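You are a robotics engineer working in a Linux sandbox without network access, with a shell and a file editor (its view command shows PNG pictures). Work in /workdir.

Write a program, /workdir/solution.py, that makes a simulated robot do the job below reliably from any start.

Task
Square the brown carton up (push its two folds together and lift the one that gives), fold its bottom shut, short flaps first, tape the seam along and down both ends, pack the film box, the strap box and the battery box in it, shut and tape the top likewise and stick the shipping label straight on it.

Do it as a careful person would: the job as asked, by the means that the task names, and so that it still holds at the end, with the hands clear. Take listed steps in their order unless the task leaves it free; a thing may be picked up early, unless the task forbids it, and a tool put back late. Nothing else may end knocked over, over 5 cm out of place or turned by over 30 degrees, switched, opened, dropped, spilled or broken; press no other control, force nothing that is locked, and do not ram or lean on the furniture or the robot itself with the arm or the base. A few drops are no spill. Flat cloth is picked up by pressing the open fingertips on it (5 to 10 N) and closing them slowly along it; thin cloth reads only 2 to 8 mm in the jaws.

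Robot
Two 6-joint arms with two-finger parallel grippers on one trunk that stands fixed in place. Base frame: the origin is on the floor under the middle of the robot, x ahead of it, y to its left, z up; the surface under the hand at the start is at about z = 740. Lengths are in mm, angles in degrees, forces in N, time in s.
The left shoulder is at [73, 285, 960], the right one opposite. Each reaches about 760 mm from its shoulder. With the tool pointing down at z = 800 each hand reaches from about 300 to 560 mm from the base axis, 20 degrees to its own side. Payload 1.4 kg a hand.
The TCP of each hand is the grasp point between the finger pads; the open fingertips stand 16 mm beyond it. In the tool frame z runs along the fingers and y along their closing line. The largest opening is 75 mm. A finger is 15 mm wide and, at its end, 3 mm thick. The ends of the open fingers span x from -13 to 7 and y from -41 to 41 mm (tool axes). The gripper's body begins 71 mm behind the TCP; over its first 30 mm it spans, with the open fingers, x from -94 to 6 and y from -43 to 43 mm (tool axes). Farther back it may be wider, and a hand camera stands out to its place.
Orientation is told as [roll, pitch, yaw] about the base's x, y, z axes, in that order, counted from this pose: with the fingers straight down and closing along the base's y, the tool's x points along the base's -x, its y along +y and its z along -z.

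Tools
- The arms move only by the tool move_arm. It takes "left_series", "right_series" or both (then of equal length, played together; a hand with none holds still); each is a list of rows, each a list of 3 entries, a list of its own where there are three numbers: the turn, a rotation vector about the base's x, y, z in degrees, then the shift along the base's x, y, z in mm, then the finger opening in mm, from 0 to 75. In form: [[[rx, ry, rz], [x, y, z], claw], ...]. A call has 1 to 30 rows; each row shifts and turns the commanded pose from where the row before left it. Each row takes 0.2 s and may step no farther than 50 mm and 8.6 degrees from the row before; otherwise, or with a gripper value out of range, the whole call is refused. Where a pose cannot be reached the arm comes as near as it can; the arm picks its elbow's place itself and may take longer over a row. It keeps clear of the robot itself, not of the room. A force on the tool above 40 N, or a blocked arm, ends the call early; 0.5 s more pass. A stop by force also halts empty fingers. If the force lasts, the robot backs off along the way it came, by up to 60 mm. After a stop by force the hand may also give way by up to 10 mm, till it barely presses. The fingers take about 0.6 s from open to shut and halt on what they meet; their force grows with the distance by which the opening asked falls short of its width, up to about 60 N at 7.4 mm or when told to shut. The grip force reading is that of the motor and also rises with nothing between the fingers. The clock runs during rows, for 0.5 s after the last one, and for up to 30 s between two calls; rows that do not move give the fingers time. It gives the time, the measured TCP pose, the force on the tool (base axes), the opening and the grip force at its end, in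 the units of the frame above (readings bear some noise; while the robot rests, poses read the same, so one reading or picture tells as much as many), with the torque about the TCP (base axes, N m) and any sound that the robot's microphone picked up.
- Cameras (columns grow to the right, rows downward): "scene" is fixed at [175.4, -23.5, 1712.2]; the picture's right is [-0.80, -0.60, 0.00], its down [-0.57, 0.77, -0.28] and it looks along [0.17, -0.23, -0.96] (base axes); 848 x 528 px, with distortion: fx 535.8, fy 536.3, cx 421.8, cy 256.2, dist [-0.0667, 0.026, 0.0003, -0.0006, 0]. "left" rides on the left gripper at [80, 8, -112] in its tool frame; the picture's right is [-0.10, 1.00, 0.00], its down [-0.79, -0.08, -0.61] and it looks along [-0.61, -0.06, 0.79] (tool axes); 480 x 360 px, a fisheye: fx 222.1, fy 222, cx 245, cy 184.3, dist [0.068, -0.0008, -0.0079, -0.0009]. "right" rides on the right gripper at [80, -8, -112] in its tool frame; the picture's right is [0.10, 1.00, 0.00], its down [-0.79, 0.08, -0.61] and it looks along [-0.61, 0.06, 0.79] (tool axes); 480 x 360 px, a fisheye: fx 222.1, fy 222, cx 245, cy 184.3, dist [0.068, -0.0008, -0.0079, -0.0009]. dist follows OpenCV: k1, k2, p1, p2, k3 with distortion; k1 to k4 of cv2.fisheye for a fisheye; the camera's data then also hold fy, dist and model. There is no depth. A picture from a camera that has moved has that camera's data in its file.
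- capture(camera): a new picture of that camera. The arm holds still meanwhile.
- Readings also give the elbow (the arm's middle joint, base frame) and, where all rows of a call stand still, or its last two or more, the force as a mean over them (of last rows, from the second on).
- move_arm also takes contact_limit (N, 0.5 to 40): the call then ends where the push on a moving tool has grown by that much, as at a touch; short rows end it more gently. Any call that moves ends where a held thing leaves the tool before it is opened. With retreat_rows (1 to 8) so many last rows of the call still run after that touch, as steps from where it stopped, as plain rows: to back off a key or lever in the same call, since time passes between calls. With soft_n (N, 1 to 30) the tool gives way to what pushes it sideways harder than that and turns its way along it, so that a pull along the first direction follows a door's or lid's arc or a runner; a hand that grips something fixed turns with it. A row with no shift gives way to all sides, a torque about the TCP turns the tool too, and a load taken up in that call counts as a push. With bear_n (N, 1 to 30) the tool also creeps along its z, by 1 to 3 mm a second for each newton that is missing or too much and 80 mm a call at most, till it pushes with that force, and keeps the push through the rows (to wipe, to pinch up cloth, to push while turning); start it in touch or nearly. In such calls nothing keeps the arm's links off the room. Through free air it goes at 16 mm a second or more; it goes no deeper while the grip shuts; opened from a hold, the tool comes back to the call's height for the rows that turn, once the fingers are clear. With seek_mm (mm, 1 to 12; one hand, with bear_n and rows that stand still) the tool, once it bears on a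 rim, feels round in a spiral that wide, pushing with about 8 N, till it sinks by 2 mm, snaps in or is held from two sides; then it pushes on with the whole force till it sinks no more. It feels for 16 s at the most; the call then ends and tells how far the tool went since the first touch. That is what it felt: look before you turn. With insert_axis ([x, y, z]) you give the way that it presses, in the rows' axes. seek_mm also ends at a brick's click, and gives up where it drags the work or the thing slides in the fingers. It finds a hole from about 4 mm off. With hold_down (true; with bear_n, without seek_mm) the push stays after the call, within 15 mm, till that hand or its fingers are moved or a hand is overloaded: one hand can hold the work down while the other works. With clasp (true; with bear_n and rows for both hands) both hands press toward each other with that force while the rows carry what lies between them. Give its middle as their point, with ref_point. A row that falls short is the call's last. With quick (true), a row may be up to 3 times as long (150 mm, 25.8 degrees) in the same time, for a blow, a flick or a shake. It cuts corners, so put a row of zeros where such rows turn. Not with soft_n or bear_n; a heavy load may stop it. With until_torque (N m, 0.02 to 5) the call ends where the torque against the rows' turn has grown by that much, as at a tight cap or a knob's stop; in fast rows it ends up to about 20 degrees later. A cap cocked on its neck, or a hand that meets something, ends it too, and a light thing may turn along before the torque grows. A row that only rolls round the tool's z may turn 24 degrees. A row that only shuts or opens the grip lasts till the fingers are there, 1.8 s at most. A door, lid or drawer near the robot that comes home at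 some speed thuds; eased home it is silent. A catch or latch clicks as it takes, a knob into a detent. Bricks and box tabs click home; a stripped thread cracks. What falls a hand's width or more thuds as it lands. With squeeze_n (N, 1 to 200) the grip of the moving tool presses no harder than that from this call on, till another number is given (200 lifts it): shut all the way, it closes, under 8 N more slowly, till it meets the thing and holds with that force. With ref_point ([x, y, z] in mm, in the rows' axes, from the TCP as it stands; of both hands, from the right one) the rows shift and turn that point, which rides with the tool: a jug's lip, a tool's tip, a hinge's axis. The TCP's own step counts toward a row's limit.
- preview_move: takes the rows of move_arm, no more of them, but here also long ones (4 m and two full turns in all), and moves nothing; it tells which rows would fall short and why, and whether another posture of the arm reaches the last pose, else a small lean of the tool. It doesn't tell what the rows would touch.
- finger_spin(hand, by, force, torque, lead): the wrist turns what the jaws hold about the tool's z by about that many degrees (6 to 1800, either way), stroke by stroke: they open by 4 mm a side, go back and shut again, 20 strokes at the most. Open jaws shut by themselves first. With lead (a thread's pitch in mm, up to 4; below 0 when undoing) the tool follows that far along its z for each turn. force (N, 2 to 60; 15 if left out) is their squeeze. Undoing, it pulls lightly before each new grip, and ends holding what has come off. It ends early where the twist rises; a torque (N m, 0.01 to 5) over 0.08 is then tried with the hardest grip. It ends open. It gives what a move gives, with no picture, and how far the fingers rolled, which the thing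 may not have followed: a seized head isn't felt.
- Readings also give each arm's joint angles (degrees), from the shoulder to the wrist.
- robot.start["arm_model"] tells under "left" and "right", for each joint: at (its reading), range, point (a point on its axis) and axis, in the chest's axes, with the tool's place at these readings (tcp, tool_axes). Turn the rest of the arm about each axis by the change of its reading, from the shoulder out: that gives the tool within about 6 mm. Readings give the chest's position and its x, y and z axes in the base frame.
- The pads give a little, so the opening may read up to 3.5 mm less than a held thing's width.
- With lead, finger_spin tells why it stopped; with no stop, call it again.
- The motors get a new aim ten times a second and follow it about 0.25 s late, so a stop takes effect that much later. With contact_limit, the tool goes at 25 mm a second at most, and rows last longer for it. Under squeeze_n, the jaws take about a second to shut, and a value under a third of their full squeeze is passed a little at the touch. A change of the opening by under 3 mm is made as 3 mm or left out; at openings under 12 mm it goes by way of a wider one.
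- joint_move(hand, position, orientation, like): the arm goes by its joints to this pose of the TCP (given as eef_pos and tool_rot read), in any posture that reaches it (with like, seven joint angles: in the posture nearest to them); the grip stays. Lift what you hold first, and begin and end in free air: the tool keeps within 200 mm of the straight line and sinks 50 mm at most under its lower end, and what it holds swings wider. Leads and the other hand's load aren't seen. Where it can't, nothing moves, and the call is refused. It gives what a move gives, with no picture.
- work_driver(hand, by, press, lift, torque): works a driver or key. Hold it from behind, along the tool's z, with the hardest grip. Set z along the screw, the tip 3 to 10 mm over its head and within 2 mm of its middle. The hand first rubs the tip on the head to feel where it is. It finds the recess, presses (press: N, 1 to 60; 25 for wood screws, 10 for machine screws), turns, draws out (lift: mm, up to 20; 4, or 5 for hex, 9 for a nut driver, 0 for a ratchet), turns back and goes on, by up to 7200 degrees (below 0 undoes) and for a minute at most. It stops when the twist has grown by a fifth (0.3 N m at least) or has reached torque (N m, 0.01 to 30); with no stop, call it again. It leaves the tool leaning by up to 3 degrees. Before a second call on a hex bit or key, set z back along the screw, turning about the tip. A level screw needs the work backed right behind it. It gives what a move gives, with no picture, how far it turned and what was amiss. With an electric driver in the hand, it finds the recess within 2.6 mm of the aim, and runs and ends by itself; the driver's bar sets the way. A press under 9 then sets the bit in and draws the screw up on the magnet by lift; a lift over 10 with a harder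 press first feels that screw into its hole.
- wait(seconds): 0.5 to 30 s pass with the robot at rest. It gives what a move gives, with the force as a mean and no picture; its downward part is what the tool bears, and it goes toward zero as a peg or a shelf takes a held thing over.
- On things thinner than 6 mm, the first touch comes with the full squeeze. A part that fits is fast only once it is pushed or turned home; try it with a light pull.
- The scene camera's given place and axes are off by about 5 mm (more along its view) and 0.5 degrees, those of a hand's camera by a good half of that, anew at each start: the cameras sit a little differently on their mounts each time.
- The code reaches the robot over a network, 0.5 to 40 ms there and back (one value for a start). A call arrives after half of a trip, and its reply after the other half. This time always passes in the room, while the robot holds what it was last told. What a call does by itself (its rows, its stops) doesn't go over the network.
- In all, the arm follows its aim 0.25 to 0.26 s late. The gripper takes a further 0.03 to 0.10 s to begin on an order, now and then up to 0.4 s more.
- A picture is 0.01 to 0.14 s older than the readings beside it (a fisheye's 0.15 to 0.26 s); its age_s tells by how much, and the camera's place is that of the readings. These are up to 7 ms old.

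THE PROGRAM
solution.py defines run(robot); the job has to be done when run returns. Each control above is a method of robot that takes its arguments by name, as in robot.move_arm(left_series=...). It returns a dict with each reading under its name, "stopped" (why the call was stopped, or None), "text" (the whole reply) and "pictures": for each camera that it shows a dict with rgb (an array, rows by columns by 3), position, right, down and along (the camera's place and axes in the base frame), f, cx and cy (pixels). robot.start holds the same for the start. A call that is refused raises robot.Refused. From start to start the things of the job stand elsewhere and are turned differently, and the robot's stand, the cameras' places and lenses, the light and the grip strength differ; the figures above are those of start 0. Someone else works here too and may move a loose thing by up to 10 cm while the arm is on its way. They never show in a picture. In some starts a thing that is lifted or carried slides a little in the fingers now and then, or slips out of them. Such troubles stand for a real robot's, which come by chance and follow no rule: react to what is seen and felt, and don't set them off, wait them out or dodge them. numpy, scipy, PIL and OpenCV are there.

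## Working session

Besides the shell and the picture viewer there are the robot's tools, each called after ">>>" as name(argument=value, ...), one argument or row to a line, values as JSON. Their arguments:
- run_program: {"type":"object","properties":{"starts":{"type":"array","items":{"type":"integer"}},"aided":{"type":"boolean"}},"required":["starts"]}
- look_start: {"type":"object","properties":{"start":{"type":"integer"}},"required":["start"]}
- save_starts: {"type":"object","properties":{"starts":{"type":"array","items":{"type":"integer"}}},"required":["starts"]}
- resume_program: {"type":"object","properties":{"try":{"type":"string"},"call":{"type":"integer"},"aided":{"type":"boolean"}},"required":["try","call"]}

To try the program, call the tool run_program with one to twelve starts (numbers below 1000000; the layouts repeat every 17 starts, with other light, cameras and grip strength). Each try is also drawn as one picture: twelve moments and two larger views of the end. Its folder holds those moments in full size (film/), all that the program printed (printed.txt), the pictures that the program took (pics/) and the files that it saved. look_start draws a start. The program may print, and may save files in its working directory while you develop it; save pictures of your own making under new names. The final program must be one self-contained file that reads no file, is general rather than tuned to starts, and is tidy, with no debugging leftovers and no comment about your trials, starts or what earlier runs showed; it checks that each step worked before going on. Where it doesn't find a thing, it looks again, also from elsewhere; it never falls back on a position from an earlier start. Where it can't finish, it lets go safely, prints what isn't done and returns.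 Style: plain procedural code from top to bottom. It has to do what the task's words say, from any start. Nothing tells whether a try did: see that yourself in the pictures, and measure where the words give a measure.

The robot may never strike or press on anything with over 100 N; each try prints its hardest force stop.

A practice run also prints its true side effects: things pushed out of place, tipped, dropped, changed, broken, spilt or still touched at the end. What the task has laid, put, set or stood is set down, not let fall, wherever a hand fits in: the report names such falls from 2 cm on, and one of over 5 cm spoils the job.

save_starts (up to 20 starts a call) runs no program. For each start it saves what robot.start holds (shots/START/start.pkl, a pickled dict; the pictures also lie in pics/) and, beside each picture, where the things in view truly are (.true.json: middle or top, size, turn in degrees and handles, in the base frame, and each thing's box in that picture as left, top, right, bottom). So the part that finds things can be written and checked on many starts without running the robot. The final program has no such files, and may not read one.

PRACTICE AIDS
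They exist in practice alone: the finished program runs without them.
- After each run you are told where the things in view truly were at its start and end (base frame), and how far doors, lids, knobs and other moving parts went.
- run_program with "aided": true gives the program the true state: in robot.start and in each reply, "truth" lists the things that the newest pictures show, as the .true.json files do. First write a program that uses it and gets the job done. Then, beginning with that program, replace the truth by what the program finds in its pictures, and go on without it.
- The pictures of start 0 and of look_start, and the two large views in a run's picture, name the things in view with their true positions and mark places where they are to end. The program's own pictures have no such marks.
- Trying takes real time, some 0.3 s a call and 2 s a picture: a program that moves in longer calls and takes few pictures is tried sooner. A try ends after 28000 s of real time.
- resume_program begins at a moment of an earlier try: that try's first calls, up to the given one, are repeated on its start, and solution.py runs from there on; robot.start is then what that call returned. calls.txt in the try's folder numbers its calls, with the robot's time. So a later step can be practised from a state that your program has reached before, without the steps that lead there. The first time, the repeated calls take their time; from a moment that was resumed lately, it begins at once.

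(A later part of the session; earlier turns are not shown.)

View /workdir/w/a.png

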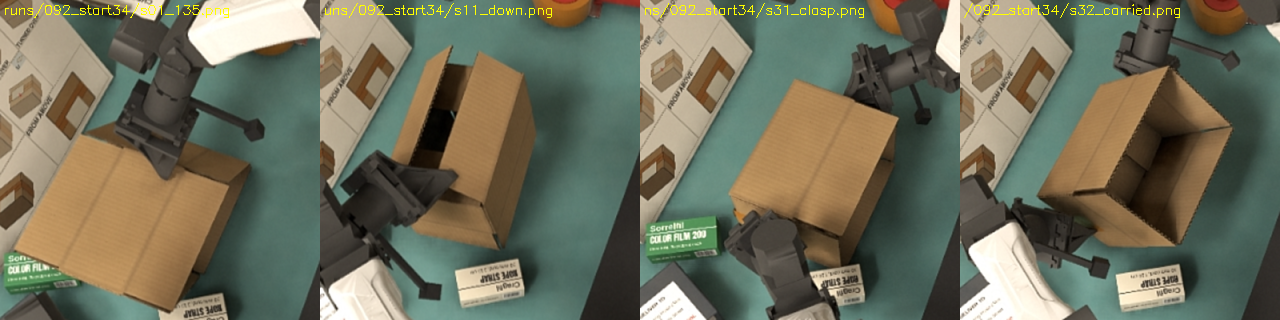

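```bash
cd /workdir/w; wc -l core.py see.py job.py; cat core.py
```

```text
  326 core.py
  280 see.py
  943 job.py
 1549 total
from contextlib import suppress
from itertools import chain

import cv2
import numpy as np
from scipy.spatial.transform import Rotation


class State:
    """What the program knows about the robot and the job."""


class Trouble(Exception):
    """Something is not as it should be."""


def check(condition, trouble):
    if not condition:
        raise Trouble(trouble)


S = State()
HANDS = ('left', 'right')
SIDE = {'left': 1, 'right': -1}
TABLE = 740.0


# ------------------------------------------------------------------ geometry
def vec(*a):
    return np.array(a, float)


def unit(v):
    return np.asarray(v, float) / np.linalg.norm(v)


def sin(a):
    return np.sin(np.radians(a))


def cos(a):
    return np.cos(np.radians(a))


def atan(y, x):
    return np.degrees(np.arctan2(y, x))


def turned(v):
    return Rotation.from_rotvec(np.radians(v)).as_matrix()


def turn_of(R):
    return np.degrees(Rotation.from_matrix(R).as_rotvec())


def Rx(a):
    return np.array([[1, 0, 0], [0, cos(a), -sin(a)], [0, sin(a), cos(a)]])


def Ry(a):
    return np.array([[cos(a), 0, sin(a)], [0, 1, 0], [-sin(a), 0, cos(a)]])


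def Rz(a):
    return np.array([[cos(a), -sin(a), 0], [sin(a), cos(a), 0], [0, 0, 1]])


UP = vec(0, 0, 1)
DOWN = np.diag([-1.0, 1, -1])


def rpy(roll, pitch, yaw=0):
    return Rz(yaw) @ Ry(pitch) @ Rx(roll) @ DOWN


def frame(z, x=None, y=None):
    z = unit(z)
    x = np.cross(y, z) if x is None else np.asarray(x, float)
    x = unit(x - z * (x @ z))
    return np.array([x, np.cross(z, x), z]).T


# ------------------------------------------------------------------ the arms
Q_LOW = vec(-148, -88, 2, -88, 2, -118)
Q_HIGH = vec(173, 118, 175, 88, 178, 118)
WRIST = vec(44, 0, 166.3)
UPPER, FORE, BEND = 264.0, np.hypot(245, 60), atan(60, 245)
FLANGE = np.array([[0, 0, 1.0], [0, 1, 0], [-1, 0, 0]])
STIFFNESS = vec(80, 80, 80, 10, 10, 10)
FRICTION = vec(0.36, 1.2, 1.05, 1.05, 1.05, 1.05)
FLEX = 0.35


def arm_model(h, errors=np.zeros(12)):
    """An arm's place, its tilt and its joints' zeros, given how these differ from the drawing."""
    return vec(60, 300 * SIDE[h], 960) + errors[:3], turned(errors[3:6]), errors[6:12]


DRAWING = {h: arm_model(h) for h in HANDS}


def links(h, q, arm=None):
    """Points on the six joints' axes, those axes, and the tool's pose."""
    base, tilt, zeros = arm or S.arm[h]
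    s, q = -SIDE[h], q + zeros
    Z = tilt @ Rz(s * q[0])
    shoulder = base + Z @ vec(20, 0, 0)
    elbow = shoulder + Z @ Ry(q[1]) @ vec(0, 0, UPPER)
    knuckle = elbow + Z @ Ry(q[1] + q[2] - 90) @ vec(245, 0, 60)
    R4 = Z @ Ry(q[1] + q[2] - 90 + q[3])
    wrist = knuckle + 74 * R4[:, 0]
    R = R4 @ Rz(SIDE[h] * (q[4] - 90)) @ Rx(s * q[5]) @ FLANGE
    points = np.array([base, shoulder, elbow, knuckle, wrist, wrist])
    axes = np.array([s * Z[:, 2], Z[:, 1], Z[:, 1], Z[:, 1], SIDE[h] * R4[:, 2], s * R[:, 2]])
    return points, axes, wrist + R @ WRIST, R


def fk(h, q, arm=None):
    return links(h, q, arm)[2:]


def ik(h, p, R):
    """Joint angles for a pose, and how many degrees they keep from their ends."""
    base, tilt, zeros = S.arm[h]
    s = -SIDE[h]
    W = (p - R @ WRIST - base) @ tilt
    a = atan(W[1], W[0])
    local = Rz(-a) @ tilt.T @ R
    d = local[:, 2]
    side = np.degrees(np.arcsin(np.clip(d[1], -1, 1)))
    dip = (atan(-d[2], d[0]) + 120) % 360 - 120
    u, v = np.hypot(W[0], W[1]) - 20 - 74 * cos(dip), W[2] + 74 * sin(dip)
    D = np.hypot(u, v)
    inner = np.degrees(np.arccos(np.clip((UPPER ** 2 + FORE ** 2 - D * D) / (2 * UPPER * FORE), -1, 1)))
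    lift = np.degrees(np.arccos(np.clip((UPPER ** 2 + D * D - FORE ** 2) / (2 * UPPER * D), -1, 1)))
    q2, q3 = atan(u, v) - lift, 180 - inner + BEND
    M = (Ry(dip) @ Rz(side)).T @ local @ FLANGE.T
    q = vec(s * a, q2, q3, dip - (q2 + q3 - 90), 90 + SIDE[h] * side, s * atan(M[2, 1], M[1, 1])) - zeros
    return q, min((q - Q_LOW).min(), (Q_HIGH - q).min(), (UPPER + FORE - D) * 0.8)


def margin(h, way):
    return ik(h, way[0], way[1])[1]


def azimuth(h, p):
    return atan(p[1] - 300 * SIDE[h], p[0] - 60)


def eased(h, way, heading=None):
    """The waypoint, with the fingers leaning outward, or toward the heading, as far as its reach asks."""
    axis = Rz(azimuth(h, way[0]) if heading is None else heading) @ vec(0, -1, 0)
    leaning = [(way[0], turned(axis * a) @ way[1], *way[2:]) for a in range(0, 60, 4)]
    return next((w for w in leaning if margin(h, w) > 4), max(leaning, key=lambda w: margin(h, w)))


def give(h, q, wrench):
    """How far the soft joints yield (degrees) while the tool exerts a wrench about its TCP."""
    points, axes, p, R = links(h, q)
    moments = np.cross((p - points) / 1000, wrench[:3]) + wrench[3:]
    return np.degrees((axes * moments).sum(1) / STIFFNESS)


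def read_pose(h):
    return np.array(S.reply[h + '_eef_pos']), rpy(*S.reply[h + '_tool_rot'])


def pose(h):
    return fk(h, joints(h))


def joints(h):
    return np.array(S.reply[h + '_joint angles'])[[0, 1, 3, 4, 5, 6]]


def width(h):
    return S.reply[h + '_width']


def at(p, R, point=(0, 0, 0), push=(0, 0, 0), claw=None):
    """A waypoint: the tool's point (tool axes) is at p and pushes with that force."""
    arm, push = R @ vec(*point), vec(*push)
    return vec(*p) - arm + FLEX * push, R, np.r_[push, np.cross(arm / 1000, push)], claw


def tip(p, R, push=(0, 0, 0), claw=None, side=0):
    """A waypoint for the fingertips, or with side for one of them."""
    return at(p, R, (0, side, 16), push, claw)


def start_arms(robot):
    S.robot, S.reply, S.arm = robot, robot.start, dict(DRAWING)
    S.sent, S.aim, S.drag, S.claw, S.load, S.last = {}, {}, {}, {}, {}, {}
    S.height, S.heard = 1010, []
    for h in HANDS:
        S.claw[h], S.load[h] = float(np.clip(width(h), 0, 75)), None
        take_reading(h)


def take_reading(h):
    S.sent[h], S.aim[h] = read_pose(h), (*pose(h), np.zeros(6), None)
    S.drag[h], S.last[h] = np.zeros(6), joints(h)


def command(h, q, wrench):
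    """The pose to ask for, so that the arm comes to q against its load and its joints' friction."""
    if S.load[h] is not None:
        weight, centre = S.load[h]
        wrench = wrench + np.r_[weight * UP, np.cross(fk(h, q)[1] @ centre / 1000, weight * UP)]
    q = q + give(h, q, wrench)
    S.drag[h] = np.clip(S.drag[h] + (q - S.last[h]) * 5, -1, 1)
    S.last[h] = q
    q = q + S.drag[h] * FRICTION
    q[2] = max(q[2], BEND + 6)
    return fk(h, np.clip(q, Q_LOW + 0.5, Q_HIGH - 0.5), DRAWING[h])


def start_afresh(h):
    """After a stop the commanded pose is not known exactly, so it is set anew to where the hand is."""
    take_reading(h)
    p, R = command(h, joints(h), np.zeros(6))
    angles = Rotation.from_matrix(R @ DOWN).as_euler('xyz', degrees=True)
    with suppress(S.robot.Refused):
        S.reply = S.robot.joint_move(hand=h, position=p.tolist(), orientation=angles.tolist(), like=S.reply[h + '_joint angles'])
        S.sent[h] = (p, R)


def softness(h, way, direction):
    """By how many mm the hand gives for each newton with which it pushes."""
    q = ik(h, *way[:2])[0]
    return np.linalg.norm(fk(h, q + give(h, q, np.r_[direction, 0, 0, 0]))[0] - fk(h, q)[0])


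def rows_needed(a, b, speed, turn):
    far = max(np.linalg.norm(b[0] - a[0]) / speed, np.linalg.norm(turn_of(b[1] @ a[1].T)) / turn)
    return max(1, int(np.ceil(far - 1e-6)))


def between(a, b, t):
    return a[0] + (b[0] - a[0]) * t, turned(turn_of(b[1] @ a[1].T) * t) @ a[1]


def move(speed=30, turn=6, rest=0, swing=False, options={}, **ways):
    """Takes each hand through its waypoints, in straight lines or (swing) by its joints.
    Speed and turn are per row."""
    ways = {h: [w] if isinstance(w, tuple) else list(w) for h, w in ways.items()}
    rows = {h: [] for h in ways}
    sent = dict(S.sent)
    for k in range(max(map(len, ways.values()))):
        goal = {h: w[min(k, len(w) - 1)] for h, w in ways.items()}
        ends = {h: (ik(h, *S.aim[h][:2])[0], ik(h, *goal[h][:2])[0]) for h in ways}
        n = max(rows_needed(S.aim[h], goal[h], speed, turn) for h in ways)
        if swing:
            n = max([n] + [int(abs(b - a).max() / turn) for a, b in ends.values()])
        for h in ways:
            S.claw[h] = S.claw[h] if goal[h][3] is None else float(goal[h][3])
            if margin(h, goal[h]) < -1: print('UNREACH', h, goal[h][0].round(), ends[h][1].round())  # DEV
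        for t in np.arange(1, n + 1) / n:
            step = {}
            for h in ways:
                a, b = ends[h]
                q = a + (b - a) * t if swing else ik(h, *between(S.aim[h], goal[h], t))[0]
                step[h] = command(h, q, S.aim[h][2] + (goal[h][2] - S.aim[h][2]) * t)
            parts = max(rows_needed(sent[h], step[h], 48, 8.3) for h in ways)
            for h in ways:
                rows[h] += [(*between(sent[h], step[h], (i + 1) / parts), S.claw[h]) for i in range(parts)]
            sent.update(step)
        S.aim.update(goal)
    for h in ways:
        rows[h] += rows[h][-1:] * rest
    play(rows, options)


def play(rows, options):
    for first in range(0, max(map(len, rows.values())), 30):
        series, sent = {}, dict(S.sent)
        for h in rows:
            series[h + '_series'] = []
            for p, R, claw in rows[h][first:first + 30]:
                series[h + '_series'].append([turn_of(R @ sent[h][1].T).tolist(), (p - sent[h][0]).tolist(), claw])
                sent[h] = (p, R)
        S.reply, S.sent = S.robot.move_arm(**series, **options), sent
        S.heard += [line for line in S.reply['text'].split('\n') if line.startswith('heard')]
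        if S.reply['stopped'] or 'out of reach' in S.reply['text']:
            print('STOP', str(S.reply['stopped'] or [l for l in S.reply['text'].split('\n') if 'out of reach' in l]).replace('stopped in ', '').split('(the readings')[0].split('; the commanded')[0])  # DEV
            for h in HANDS:
                start_afresh(h)
            raise Trouble('an arm was stopped on its way')


def raised(h, way):
    return eased(h, (vec(*way[0][:2], max(way[0][2], S.height)), way[1], np.zeros(6), None))


def travel(speed=20, **ways):
    """Up, across above everything on the table, and down to the waypoint."""
    low = {h: raised(h, S.aim[h]) for h in ways if S.aim[h][0][2] < S.height - 5}
    high = {h: (*raised(h, w)[:3], w[3]) for h, w in ways.items()}
    if low:
        move(speed=35, **low)
    move(speed=45, turn=8, swing=True, **high)
    if any(w[0][2] < S.height for w in ways.values()):
        move(speed=speed, **ways)


def grip(rest=2, options={}, **claws):
    move(rest=rest, options=options, **{h: (*S.aim[h][:3], c) for h, c in claws.items()})


def shifted(h, d, claw=None):
    return S.aim[h][0] + d, S.aim[h][1], np.zeros(6), claw


def wait(seconds):
    S.reply = S.robot.wait(seconds=seconds)


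def fingertips(h):
    p, R = pose(h)
    return p + 16 * R[:, 2]


def together(*steps):
    """Turns a row of steps for both hands into each hand's waypoints."""
    return {h: [step[h] for step in steps] for h in steps[0]}
```

```bash
cd /workdir/w; sed -n 1,420p job.py
```

```text
from see import *  # DEV
from dbg import *  # DEV


# ------------------------------------------------------------------ looking round
GLANCES = {'left': [((330, -30, 910), (0, -40, -120)), ((390, 90, 980), (30, -10, -40)), ((430, 170, 900), (-30, -50, 0)),
                    ((420, 230, 920), (-50, 30, 30)), ((350, -240, 950), (-40, 30, 30))],
           'right': [((480, -360, 900), (-50, -40, 110)), ((320, -190, 930), (-10, 20, 110)), ((400, -450, 940), (-10, 0, 20)),
                     ((380, -290, 920), (50, 30, -70)), ((410, 20, 980), (20, -20, -60))]}
BOUNDS = {name: (-size[:2] / 2, size[:2] / 2, size[2]) for name, (colour, size) in BOXES.items()}
BOUNDS.update({'tape gun': ((-152, -60), (150, 62), 56), 'label': ((-57, -60), (85, 60), 75), 'carton': ((-79, -114), (79, 114), 181)})
CAMERA = vec(80, 0, -112)
HAND = np.array([(-3, 39, 8, 6), (-3, -39, 8, 6), (-15, 39, -25, 10), (-15, -39, -25, 10), (*CAMERA, 20), (40, 0, -122, 8),
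                 (-44, 0, -130, 40), (-44, 0, -166, 45)] + [(x, y, -88, 18) for x in (-78, -44, -10) for y in (-27, 27)], float)


def outward(h, heading, radius, z, lean):
    return eased(h, at(vec(60, 300 * SIDE[h], z) + Rz(heading) @ vec(radius, 0, 0), rpy(0, -lean, heading)))


def parking(h, eye):
    """The heading and radius at which an arm hides least of the work from the scene camera."""
    work = np.vstack([block(range(300, 601, 50), range(-650, 301, 50), (760,)), block(range(300, 551, 25), range(-425, -49, 25), (745, 950))])
    rays = (work - eye) / np.linalg.norm(work - eye, axis=1, keepdims=True)

    def hidden(way):
        P = np.vstack([links(h, ik(h, *way[:2])[0])[0][1:5], way[0]])
        balls = np.vstack([np.linspace(a, b, 6) for a, b in zip(P, P[1:])]) - eye
        return np.sum(np.linalg.norm(np.cross(rays[:, None], balls), axis=2).min(1) < 85)

    return min(((heading * SIDE[h], radius) for heading in (100, 80, 120, 60, 40, 20, 0, -20, -40) for radius in (260, 190)),
               key=lambda p: hidden(outward(h, *p, 1070, 25)))


def park(*hands):
    ways = {h: outward(h, *S.parking[h], 1070, 25) for h in hands or HANDS}
    ways = {h: way for h, way in ways.items() if np.linalg.norm(S.aim[h][0] - way[0]) > 1}
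    if ways:
        travel(**ways)
        for h in ways: np.linalg.norm(lag(h)) > 12 and print('PARKLAG', h, I(lag(h)))  # DEV


def glance(h):
    move(rest=2, **{h: S.aim[h]})
    return take(h)


def views(*spots):
    """The scene camera's picture, then one from a hand over each of the spots."""
    park()
    yield take('scene')
    for h, spot in spots:
        travel(**{h: outward(h, azimuth(h, spot), 230, 1070, 18)})
        pic = glance(h)
        park(h)
        yield pic


def spot(pic, name, near, reach, turn):
    """Locates a loose thing. The label is hidden from the search for the box that has its colour."""
    if name == 'strap box' and 'label' in S.things:
        outline = cv2.convexHull(project(pic, frame_of(S.things['label'], 815)(block((-65, 65), (-45, 45), (0,)))).astype(np.int32))
        pic = dict(pic, tones=cv2.fillConvexPoly(pic['tones'].copy(), outline, (9, 9, 9)))
    return locate(pic, SHAPES[name], near, reach, turn)


def find(*names):
    """Looks for loose things all over the table."""
    best = dict.fromkeys(names, 0.35)
    spots = [('left', (480, 100)), ('right', (460, -560)), ('right', (480, -100)), ('left', (480, 400))]
    for pic in views(*(spots[1:2] + spots if names == ('tape gun',) else spots)):
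        for name in names:
            if best[name] < 0.64:
                place, quality = spot(pic, name, vec(480, -150, 0), 550, 90 if name in BOXES else 180)
                versus(name, place, quality, pic)  # DEV
                if quality > best[name]:
                    best[name], S.things[name] = quality, place
        if min(best.values()) >= 0.64:
            return
    for name in names:
        check(best[name] > 0.35, 'the %s is nowhere to be seen' % name)


def still_there(h, name):
    """Looks at a thing from the hand that is about to take it, and notes where it is now."""
    pic = glance(h)
    place, quality = spot(pic, name, S.things[name], 120, 36)
    versus(name, place, quality, pic)  # DEV
    if quality < 0.35:
        find(name)
        return False
    shift, S.things[name] = abs(place - S.things[name]), place
    return (shift < (15, 15, 10)).all()


def bare(pic):
    """The part of the carton's outline in which the picture shows bare table."""
    z, radius = extent(S.shape)
    view = plan_view(pic, vec(*S.carton[:2], z), radius * 1.5 + 70, 2)
    return coloured(view['tones'], 'table')[paint(view, S.shape, S.carton) > 0].mean()


def see_carton(shapes):
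    """Finds the carton again, and tells the key of the shape that suits it best.
    If another shape suits nearly as well in another place, a second view decides."""
    fits, pics = [(0.45, None, None)], views(('right', S.carton), ('left', S.carton))
    scene = next(pics)
    for pic in chain([scene], pics):
        for reach, turn in ((40, 12), (220, 48)):
            if fits[0][0] < 0.74:
                fits += [(*locate(pic, shape, S.carton, reach, turn)[::-1], key) for key, shape in shapes.items()]
                fits.sort(key=lambda f: -f[0])
        if fits[0][2] is not None: versus('carton', fits[0][1], fits[0][0], pic, fits[0][2], shapes)  # DEV
        if fits[0][0] > 0.7:
            break
    quality, place, key = fits[0]
    check(key is not None, 'the carton is not to be seen as it should be')
    rivals = [f for f in fits if f[2] is not None and f[0] > quality - 0.08]
    if any(f[2] != key and np.hypot(*(f[1] - place)[:2]) > 15 for f in rivals):
        pic = next(pics, scene)
        print('   rivals', [(f[2], round(f[0], 2), round(fit(pic, shapes[f[2]], f[1], ())[1], 2)) for f in rivals])  # DEV
        quality, place, key = max(rivals, key=lambda f: f[0] + fit(pic, shapes[f[2]], f[1], ())[1])
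    S.carton, S.shape = place, shapes[key]
    S.bare = bare(scene)
    return key


def see_standing():
    see_carton({'standing': standing_carton(S.hinge, **S.flaps)})


def approach(**ways):
    """Brings hands close to the carton, and makes sure that it is still in its place."""
    travel(**ways)
    more = bare(take('scene')) - S.bare
    if more > 0.015: print('   bare', round(S.bare, 3), round(more, 3))  # DEV
    check(more < 0.04, 'the carton has moved')


def packed():
    return not any(name in S.things for name in BOXES)


def holds(h, low, high):
    return low < width(h) < high


def lag(h):
    """How far the fingertips are from where they are meant to be."""
    return fingertips(h) - S.aim[h][0] - 16 * S.aim[h][1][:, 2]


def survey():
    """Calibrates arms and cameras on the flat carton and the table's edges."""
    S.parking = {h: parking(h, np.array(S.robot.start['pictures']['scene']['position'])) for h in HANDS}
    S.errors = {name: np.zeros(len(spread)) for name, spread in SPREAD.items()}
    see_carton({0: FLAT_CARTON})
    pics, before = [take('scene')], S.carton
    S.height = 940
    for h, ways in GLANCES.items():
        for p, angles in ways:
            travel(**{h: at(p, rpy(*angles), claw=0)})
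            pics.append(glance(h))
        park(h)
    S.height = 1010
    see_carton({0: FLAT_CARTON})
    check(abs(S.carton - before).max() < 3, 'the carton has moved')
    marks, disagreement = calibrate(pics, np.r_[before, table_edges(pics[0])])
    print('calibration', marks, disagreement)  # DEV
    S.carton, S.edge = marks[:3], marks[3]
    for h in HANDS:
        S.aim[h] = (*pose(h), np.zeros(6), None)
    check(disagreement < 1, 'the cameras do not agree')


def find_things():
    find('label', 'tape gun', *BOXES)
    S.gun_home = S.things['tape gun']


# ------------------------------------------------------------------ keeping clear
def room(points, radii=0, but=()):
    """The least distance of these balls from the things on the table."""
    least = 200
    for name, place in S.things.items():
        if name not in but:
            low, high, height = BOUNDS[name]
            local = (points - vec(*place[:2], TABLE)) @ Rz(place[2])
            beyond = local - np.clip(local, (*low, 0), (*high, height))
            least = min(least, (np.linalg.norm(beyond, axis=1) - radii).min())
    return least


def off_trunk(way):
    """By how many mm the hand's camera keeps clear of the robot's trunk."""
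    x, y, z = way[0] + way[1] @ CAMERA
    return max(x - 192, abs(y) - 330, z - 1000)


def leeway(h, way, but=()):
    """How freely a hand takes up a waypoint: mm from things, or the like from the ends of its joints."""
    q, degrees = ik(h, *way[:2])
    points = np.vstack([way[0] + HAND[:, :3] @ way[1].T, links(h, q)[0][3]])
    return min(room(points, np.r_[HAND[:, 3], 48], but), 2 * degrees + 6, off_trunk(way))


# ------------------------------------------------------------------ squaring the carton up
def backstop(place, push=0, down=0, up=0):
    """The shut left fingers on the table, as a stop for the fold that stays down."""
    Z = Rz(place[2])
    way = tip(frame_of(place, TABLE)(-15, 120 + up / 5, 1 + up), Z @ rpy(-26, -15), Z @ vec(0, -push, -down), 0)
    return eased('left', way, place[2])


def lifter(place, angle, push=0, out=0, up=0):
    """The shut right fingers against the fold that gives, when the side walls are at that angle."""
    Z, dip, lead = Rz(place[2]), angle * 0.6, np.interp(angle, (2, 10, 60, 75), (-2, 6, 6, 1))
    p = frame_of(place, TABLE)(-15, -109 - 150 * cos(angle) - out, 150 * sin(angle) + lead + up)
    R = Z @ rpy(np.interp(angle, (30, 75), (7, -5)), -15 - angle / 10)
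    return eased('right', tip(p, R, Z @ vec(0, cos(dip), -sin(dip)) * push, 0), place[2])


def astride(place, angle, roll, up, across=0, claw=50):
    """The open right fingers astride the upper right fold."""
    R = Rz(place[2]) @ rpy(roll, -15)
    drop = claw * R[2, 1]
    y = -110 - 150 * cos(angle) + min(drop * cos(angle) / sin(angle), 10) + across
    p = frame_of(place, TABLE)(-15, y, 8 + 150 * sin(angle) - drop + up)
    return eased('right', tip(p, R, claw=claw, side=-claw / 2), place[2])


def squaring_place():
    outline = np.vstack([block((-126, 126), np.linspace(-260, 110, 12), (0,)), block(np.linspace(-126, 126, 9), (-260, 110), (0,))])

    def merit(place):
        W = frame_of(place, TABLE)
        ways = [('left', backstop(place)), ('right', lifter(place, 2, out=20)), ('right', by_flap(W(-51, 0, 156), place[2], 35))]
        return min([room(W(outline)) - 25] + [leeway(h, way) for h, way in ways] + [12]) - abs(place[1] + 150) / 40 - abs(place[2]) / 8

    x = np.clip(S.edge + 270, 420, 445)
    return max((vec(x, y, yaw) for y in range(-100, -330, -10) for yaw in range(-20, 21, 5)), key=merit)


def slide_flat_carton(goal):
    a, b = [frame_of(place, 750)(np.clip(310 - S.carton[0], 0, 40), -75, 0) for place in (S.carton, goal)]
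    turn = goal[2] - S.carton[2]
    start = eased('right', tip(a, rpy(0, -8, azimuth('right', a) - turn / 2), claw=75))[1]
    drag = unit(b - a + 1e-3) * 4
    approach(right=eased('right', tip(a + 50 * UP, start, claw=75)))
    move(speed=12, rest=2, right=[tip(a, start), tip(a, start, -9 * UP)])
    move(speed=15, turn=3, rest=2, right=[tip(a, start, drag - 9 * UP), tip(b, Rz(turn) @ start, drag - 9 * UP)])
    show('right')  # DEV
    move(speed=15, right=tip(b + 50 * UP, Rz(turn) @ start))
    S.carton = goal


def raise_fold(place):
    """Pushes the two folds together and lifts the one that gives. If the whole carton tilts instead, pushes harder."""
    approach(left=backstop(place, up=55), right=lifter(place, 2, out=22, up=55))
    move(speed=12, rest=2, left=backstop(place), right=lifter(place, 2, out=20))
    show()  # DEV
    for hardest in (26, 30, 33):
        for angle, push in ((2, 5), (2, hardest), (10, hardest), (20, 16), (30, 12), (45, 8), (55, 7)):
            with suppress(Trouble):
                move(speed=6, turn=3, rest=1, left=backstop(place, 0.7 * push, 3 + push / 5), right=lifter(place, angle, push))
            if angle in (10, 55): show()  # DEV
        if (fingertips('right') - S.aim['right'][0]) @ Rz(place[2])[:, 1] > -15:
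            move(speed=6, turn=3, rest=3, left=backstop(place, 3, 4), right=lifter(place, 75, 5))
            move(speed=12, right=[lifter(place, 55), lifter(place, 35), lifter(place, 25, out=30, up=10)])
            return
        move(speed=8, rest=1, right=[lifter(place, 25, 8), lifter(place, 2, 5)])
    raise Trouble('the fold does not give')


def fold_over(place):
    """Folds the tube far over the other way and holds it there, so that it springs back to square."""
    W, Z = frame_of(place, TABLE), Rz(place[2])
    move(speed=20, right=[shifted('right', 70 * UP), astride(place, 25, 35, 75, -22, 72)])
    move(speed=12, rest=1, right=astride(place, 25, 35, 0, -22, 72))
    stages = (30, 35, 3, 0), (45, 35, 8, 10), (60, 32, 12, 15), (75, 30, 12, 15), (90, 30, 3, 15), (102, 28, -10, 10)
    move(speed=10, rest=1, right=[astride(place, *stage) for stage in stages])
    move(speed=15, left=[eased('left', tip(W(-30, 200, 110), Z @ rpy(-40, -15))), eased('left', tip(W(-80, 330, 170), Z @ rpy(-20, -15)))])
    move(speed=8, rest=1, right=[astride(place, *stage) for stage in ((115, 25, -12, 5), (130, 20, -12), (135, 15, -20))])
    wait(25)
    show('right'); shot('135')  # DEV
    stages = (130, 15, 5), (115, 15, 10, -5), (100, 15, 15, -10), (80, 25, 25, -25), (70, 25, 70, -45)
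    move(speed=10, right=[astride(place, *stage) for stage in stages])


def square_up():
    shapes = {0: FLAT_CARTON, **{angle: lying_carton(angle) for angle in (20, 35, 50, 70, 80, 85, 90, 95, 100)}}
    goal, S.angle = squaring_place(), see_carton(shapes)
    print('squaring place', goal)  # DEV
    for _ in range(3):
        if S.angle == 0 and (abs(S.carton - goal) > (15, 12, 6)).any():
            slide_flat_carton(goal)
            S.angle = see_carton(shapes)
    if S.angle == 0:
        raise_fold(S.carton)
    elif S.angle < 80:
        approach(left=backstop(S.carton, up=55), right=astride(S.carton, 25, 35, 75, -22, 72))
        move(speed=12, rest=1, left=[backstop(S.carton), backstop(S.carton, 3, 4)])
    if S.angle < 80:
        fold_over(S.carton)
        S.angle = see_carton(shapes)
    check(S.angle >= 80, 'it does not stay open')


def by_flap(hinge, yaw, slope, bend=None, claw=None):
    """The right hand on the long flap that has this hinge; at slope 90 it comes from above."""
    Q = Rz(yaw) @ Ry(slope)
    return at(hinge - Rz(yaw) @ Ry(slope if bend is None else bend) @ vec(54, 0, 0), frame(Q @ Rz(20)[:, 0], y=Q @ UP), claw=claw)


def stand_up():
    """Lifts the tube by its near upper flap and stands it on its far end."""
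    S.hinge, S.flaps = 917, dict(far=0, near=0, short=0)
    shapes = {'lying': lying_carton(S.angle), 'standing': standing_carton(S.hinge)}
    if see_carton(shapes) == 'standing':
        return
    find(*BOXES)
    S.work = goal = work_place()
    yaw = S.carton[2]
    print('work place', goal)  # DEV
    hinge = frame_of(S.carton, TABLE)(-51, -75 * cos(S.angle), 6 + 150 * sin(S.angle))
    way = by_flap(hinge, yaw, 35, 0, 75)
    approach(right=at(way[0] - 60 * way[1][:, 2] + 20 * UP, way[1], claw=75))
    move(speed=15, rest=1, right=way)
    for claw, bend, up in ((40, 5, 0), (24, 15, 4), (14, 25, 6), (0, 35, 8)):
        move(rest=1, right=by_flap(hinge + up * UP, yaw, 35, bend, claw))
    grip(right=0)
    show('right')  # DEV
    check(holds('right', 1, 7), 'the flap is not in the fingers')

    def tilted(angle, up):
        return eased('right', by_flap(vec(goal[0] - 79, goal[1], TABLE + up) + Ry(angle) @ vec(-177, 0, 156), 0, 80), 0)

    S.height = 1070
    move(speed=15, turn=4, rest=2, right=[by_flap(hinge + 70 * UP, yaw, 55), tilted(68, 25)])
    S.carton = goal
    move(speed=10, rest=2, right=[tilted(69, -4), tilted(78, -4), tilted(88, -4)])
    show('right'); shot('stand')  # DEV
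    grip(right=40)
    move(right=eased('right', shifted('right', -60 * S.aim['right'][1][:, 2])))
    check(see_carton(shapes) == 'standing', 'it has fallen back')


# ------------------------------------------------------------------ folding the flaps
def at_short_flap(h, place, inward, up, lean, claw=75, down=0):
    """The inner of the open fingers at a short flap, the outer one outside its wall."""
    p = frame_of(place, S.hinge - 4)(-10, SIDE[h] * (110 - inward), up)
    ways = [eased(h, tip(p, rpy(-SIDE[h] * (lean + more), -20, place[2]), -down * UP, claw, -SIDE[h] * (claw / 2 + 2)), place[2])
            for more in (0, 5, 10, 15)]
    return next((way for way in ways if margin(h, way) > 4), ways[-1])


def fold_short_flaps():
    """Folds both in at once, and squeezes them against their walls so that they stay level."""
    def both(*stages):
        return together(*[{h: at_short_flap(h, S.carton, *stage) for h in HANDS} for stage in stages])

    see_standing()
    approach(**{h: at_short_flap(h, S.carton, -30, 100, 25) for h in HANDS})
    move(speed=15, **both((-25, 55, 25)))
    move(speed=12, **both((20, 48, 25), (38, 22, 20), (38, 0, 15), (35, -35, 12)))
    move(speed=8, rest=2, options=dict(squeeze_n=16), **both((32, -38, 10, 50, 2), (18, -36, 8, 14, 2)))
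    wait(8)
    show(); shot('short')  # DEV
    squeezed = all(holds(h, 10, 44 if packed() else 21) and abs(lag(h)[2]) < 10 for h in HANDS)
    move(speed=15, options=dict(squeeze_n=200), **both((35, -30, 12, 60), (38, 10, 15), (20, 50, 20), (-10, 110, 25)))
    S.flaps['short'] = 90
    check(squeezed, 'they do not go down far enough')


def at_long_flap(place, side, angle, out=0, down=0, claw=None):
    """The left hand at the left corner of the far (side 1) or near long flap, folded in by that angle."""
    Q = Rz(place[2]) @ Ry(-side * angle)
    R = Q @ frame((0, -cos(24), -sin(24)), x=(0, sin(24), -cos(24)))
    return at(frame_of(place, S.hinge)(side * 77, 0, 0) + Q @ vec(0, 98, 60) - out * R[:, 2], R, push=-down * UP, claw=claw)


def fold_long_flap(flap, side):
    """Takes a long flap by its corner and rolls it down. It springs back by less than half the way."""
    see_standing()
    approach(left=at_long_flap(S.carton, side, S.flaps[flap], 60, claw=60))
    move(speed=15, rest=1, left=at_long_flap(S.carton, side, S.flaps[flap]))
    grip(3, left=0)
    check(holds('left', 1, 7), 'it is not in the fingers')
    for angle in (35, 55, 68, 80):
        if angle > S.flaps[flap] and np.linalg.norm(lag('left')) < 14:
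            move(speed=15, turn=5, left=at_long_flap(S.carton, side, angle, down=2 + angle / 25))
            S.flaps[flap] = 0.57 * angle
    show('left'); shot('down')  # DEV
    folded = np.linalg.norm(lag('left')) < 14
    if folded:
        wait(6)
    move(speed=15, turn=5, left=at_long_flap(S.carton, side, S.flaps[flap] + 4, down=1))
    grip(2, left=25)
    move(speed=20, left=at_long_flap(S.carton, side, S.flaps[flap] + 4, 60))
    check(folded, 'it jams')


# ------------------------------------------------------------------ taping
GUN_LEAN = 15


def gun_point(along, left):
    """A point of the gun, in the axes of the hand that holds it."""
    return vec((along + 60) * cos(GUN_LEAN), -(left + 17), (along + 60) * sin(GUN_LEAN))


def at_handle(place, up=0, claw=None):
    u = Rz(place[2])[:, 0]
    return at(frame_of(place, 769 + up)(-60, -17, 0), frame(u * sin(GUN_LEAN) - UP * cos(GUN_LEAN), x=u), claw=claw)


def over_gun(place, claw=None):
    p, R = at_handle(place, 120)[:2]
    inward = Rz(azimuth('right', p)) @ vec(-10, 0, 0)
    ways = [at(p + k * inward, R, claw=claw) for k in range(5)]
```

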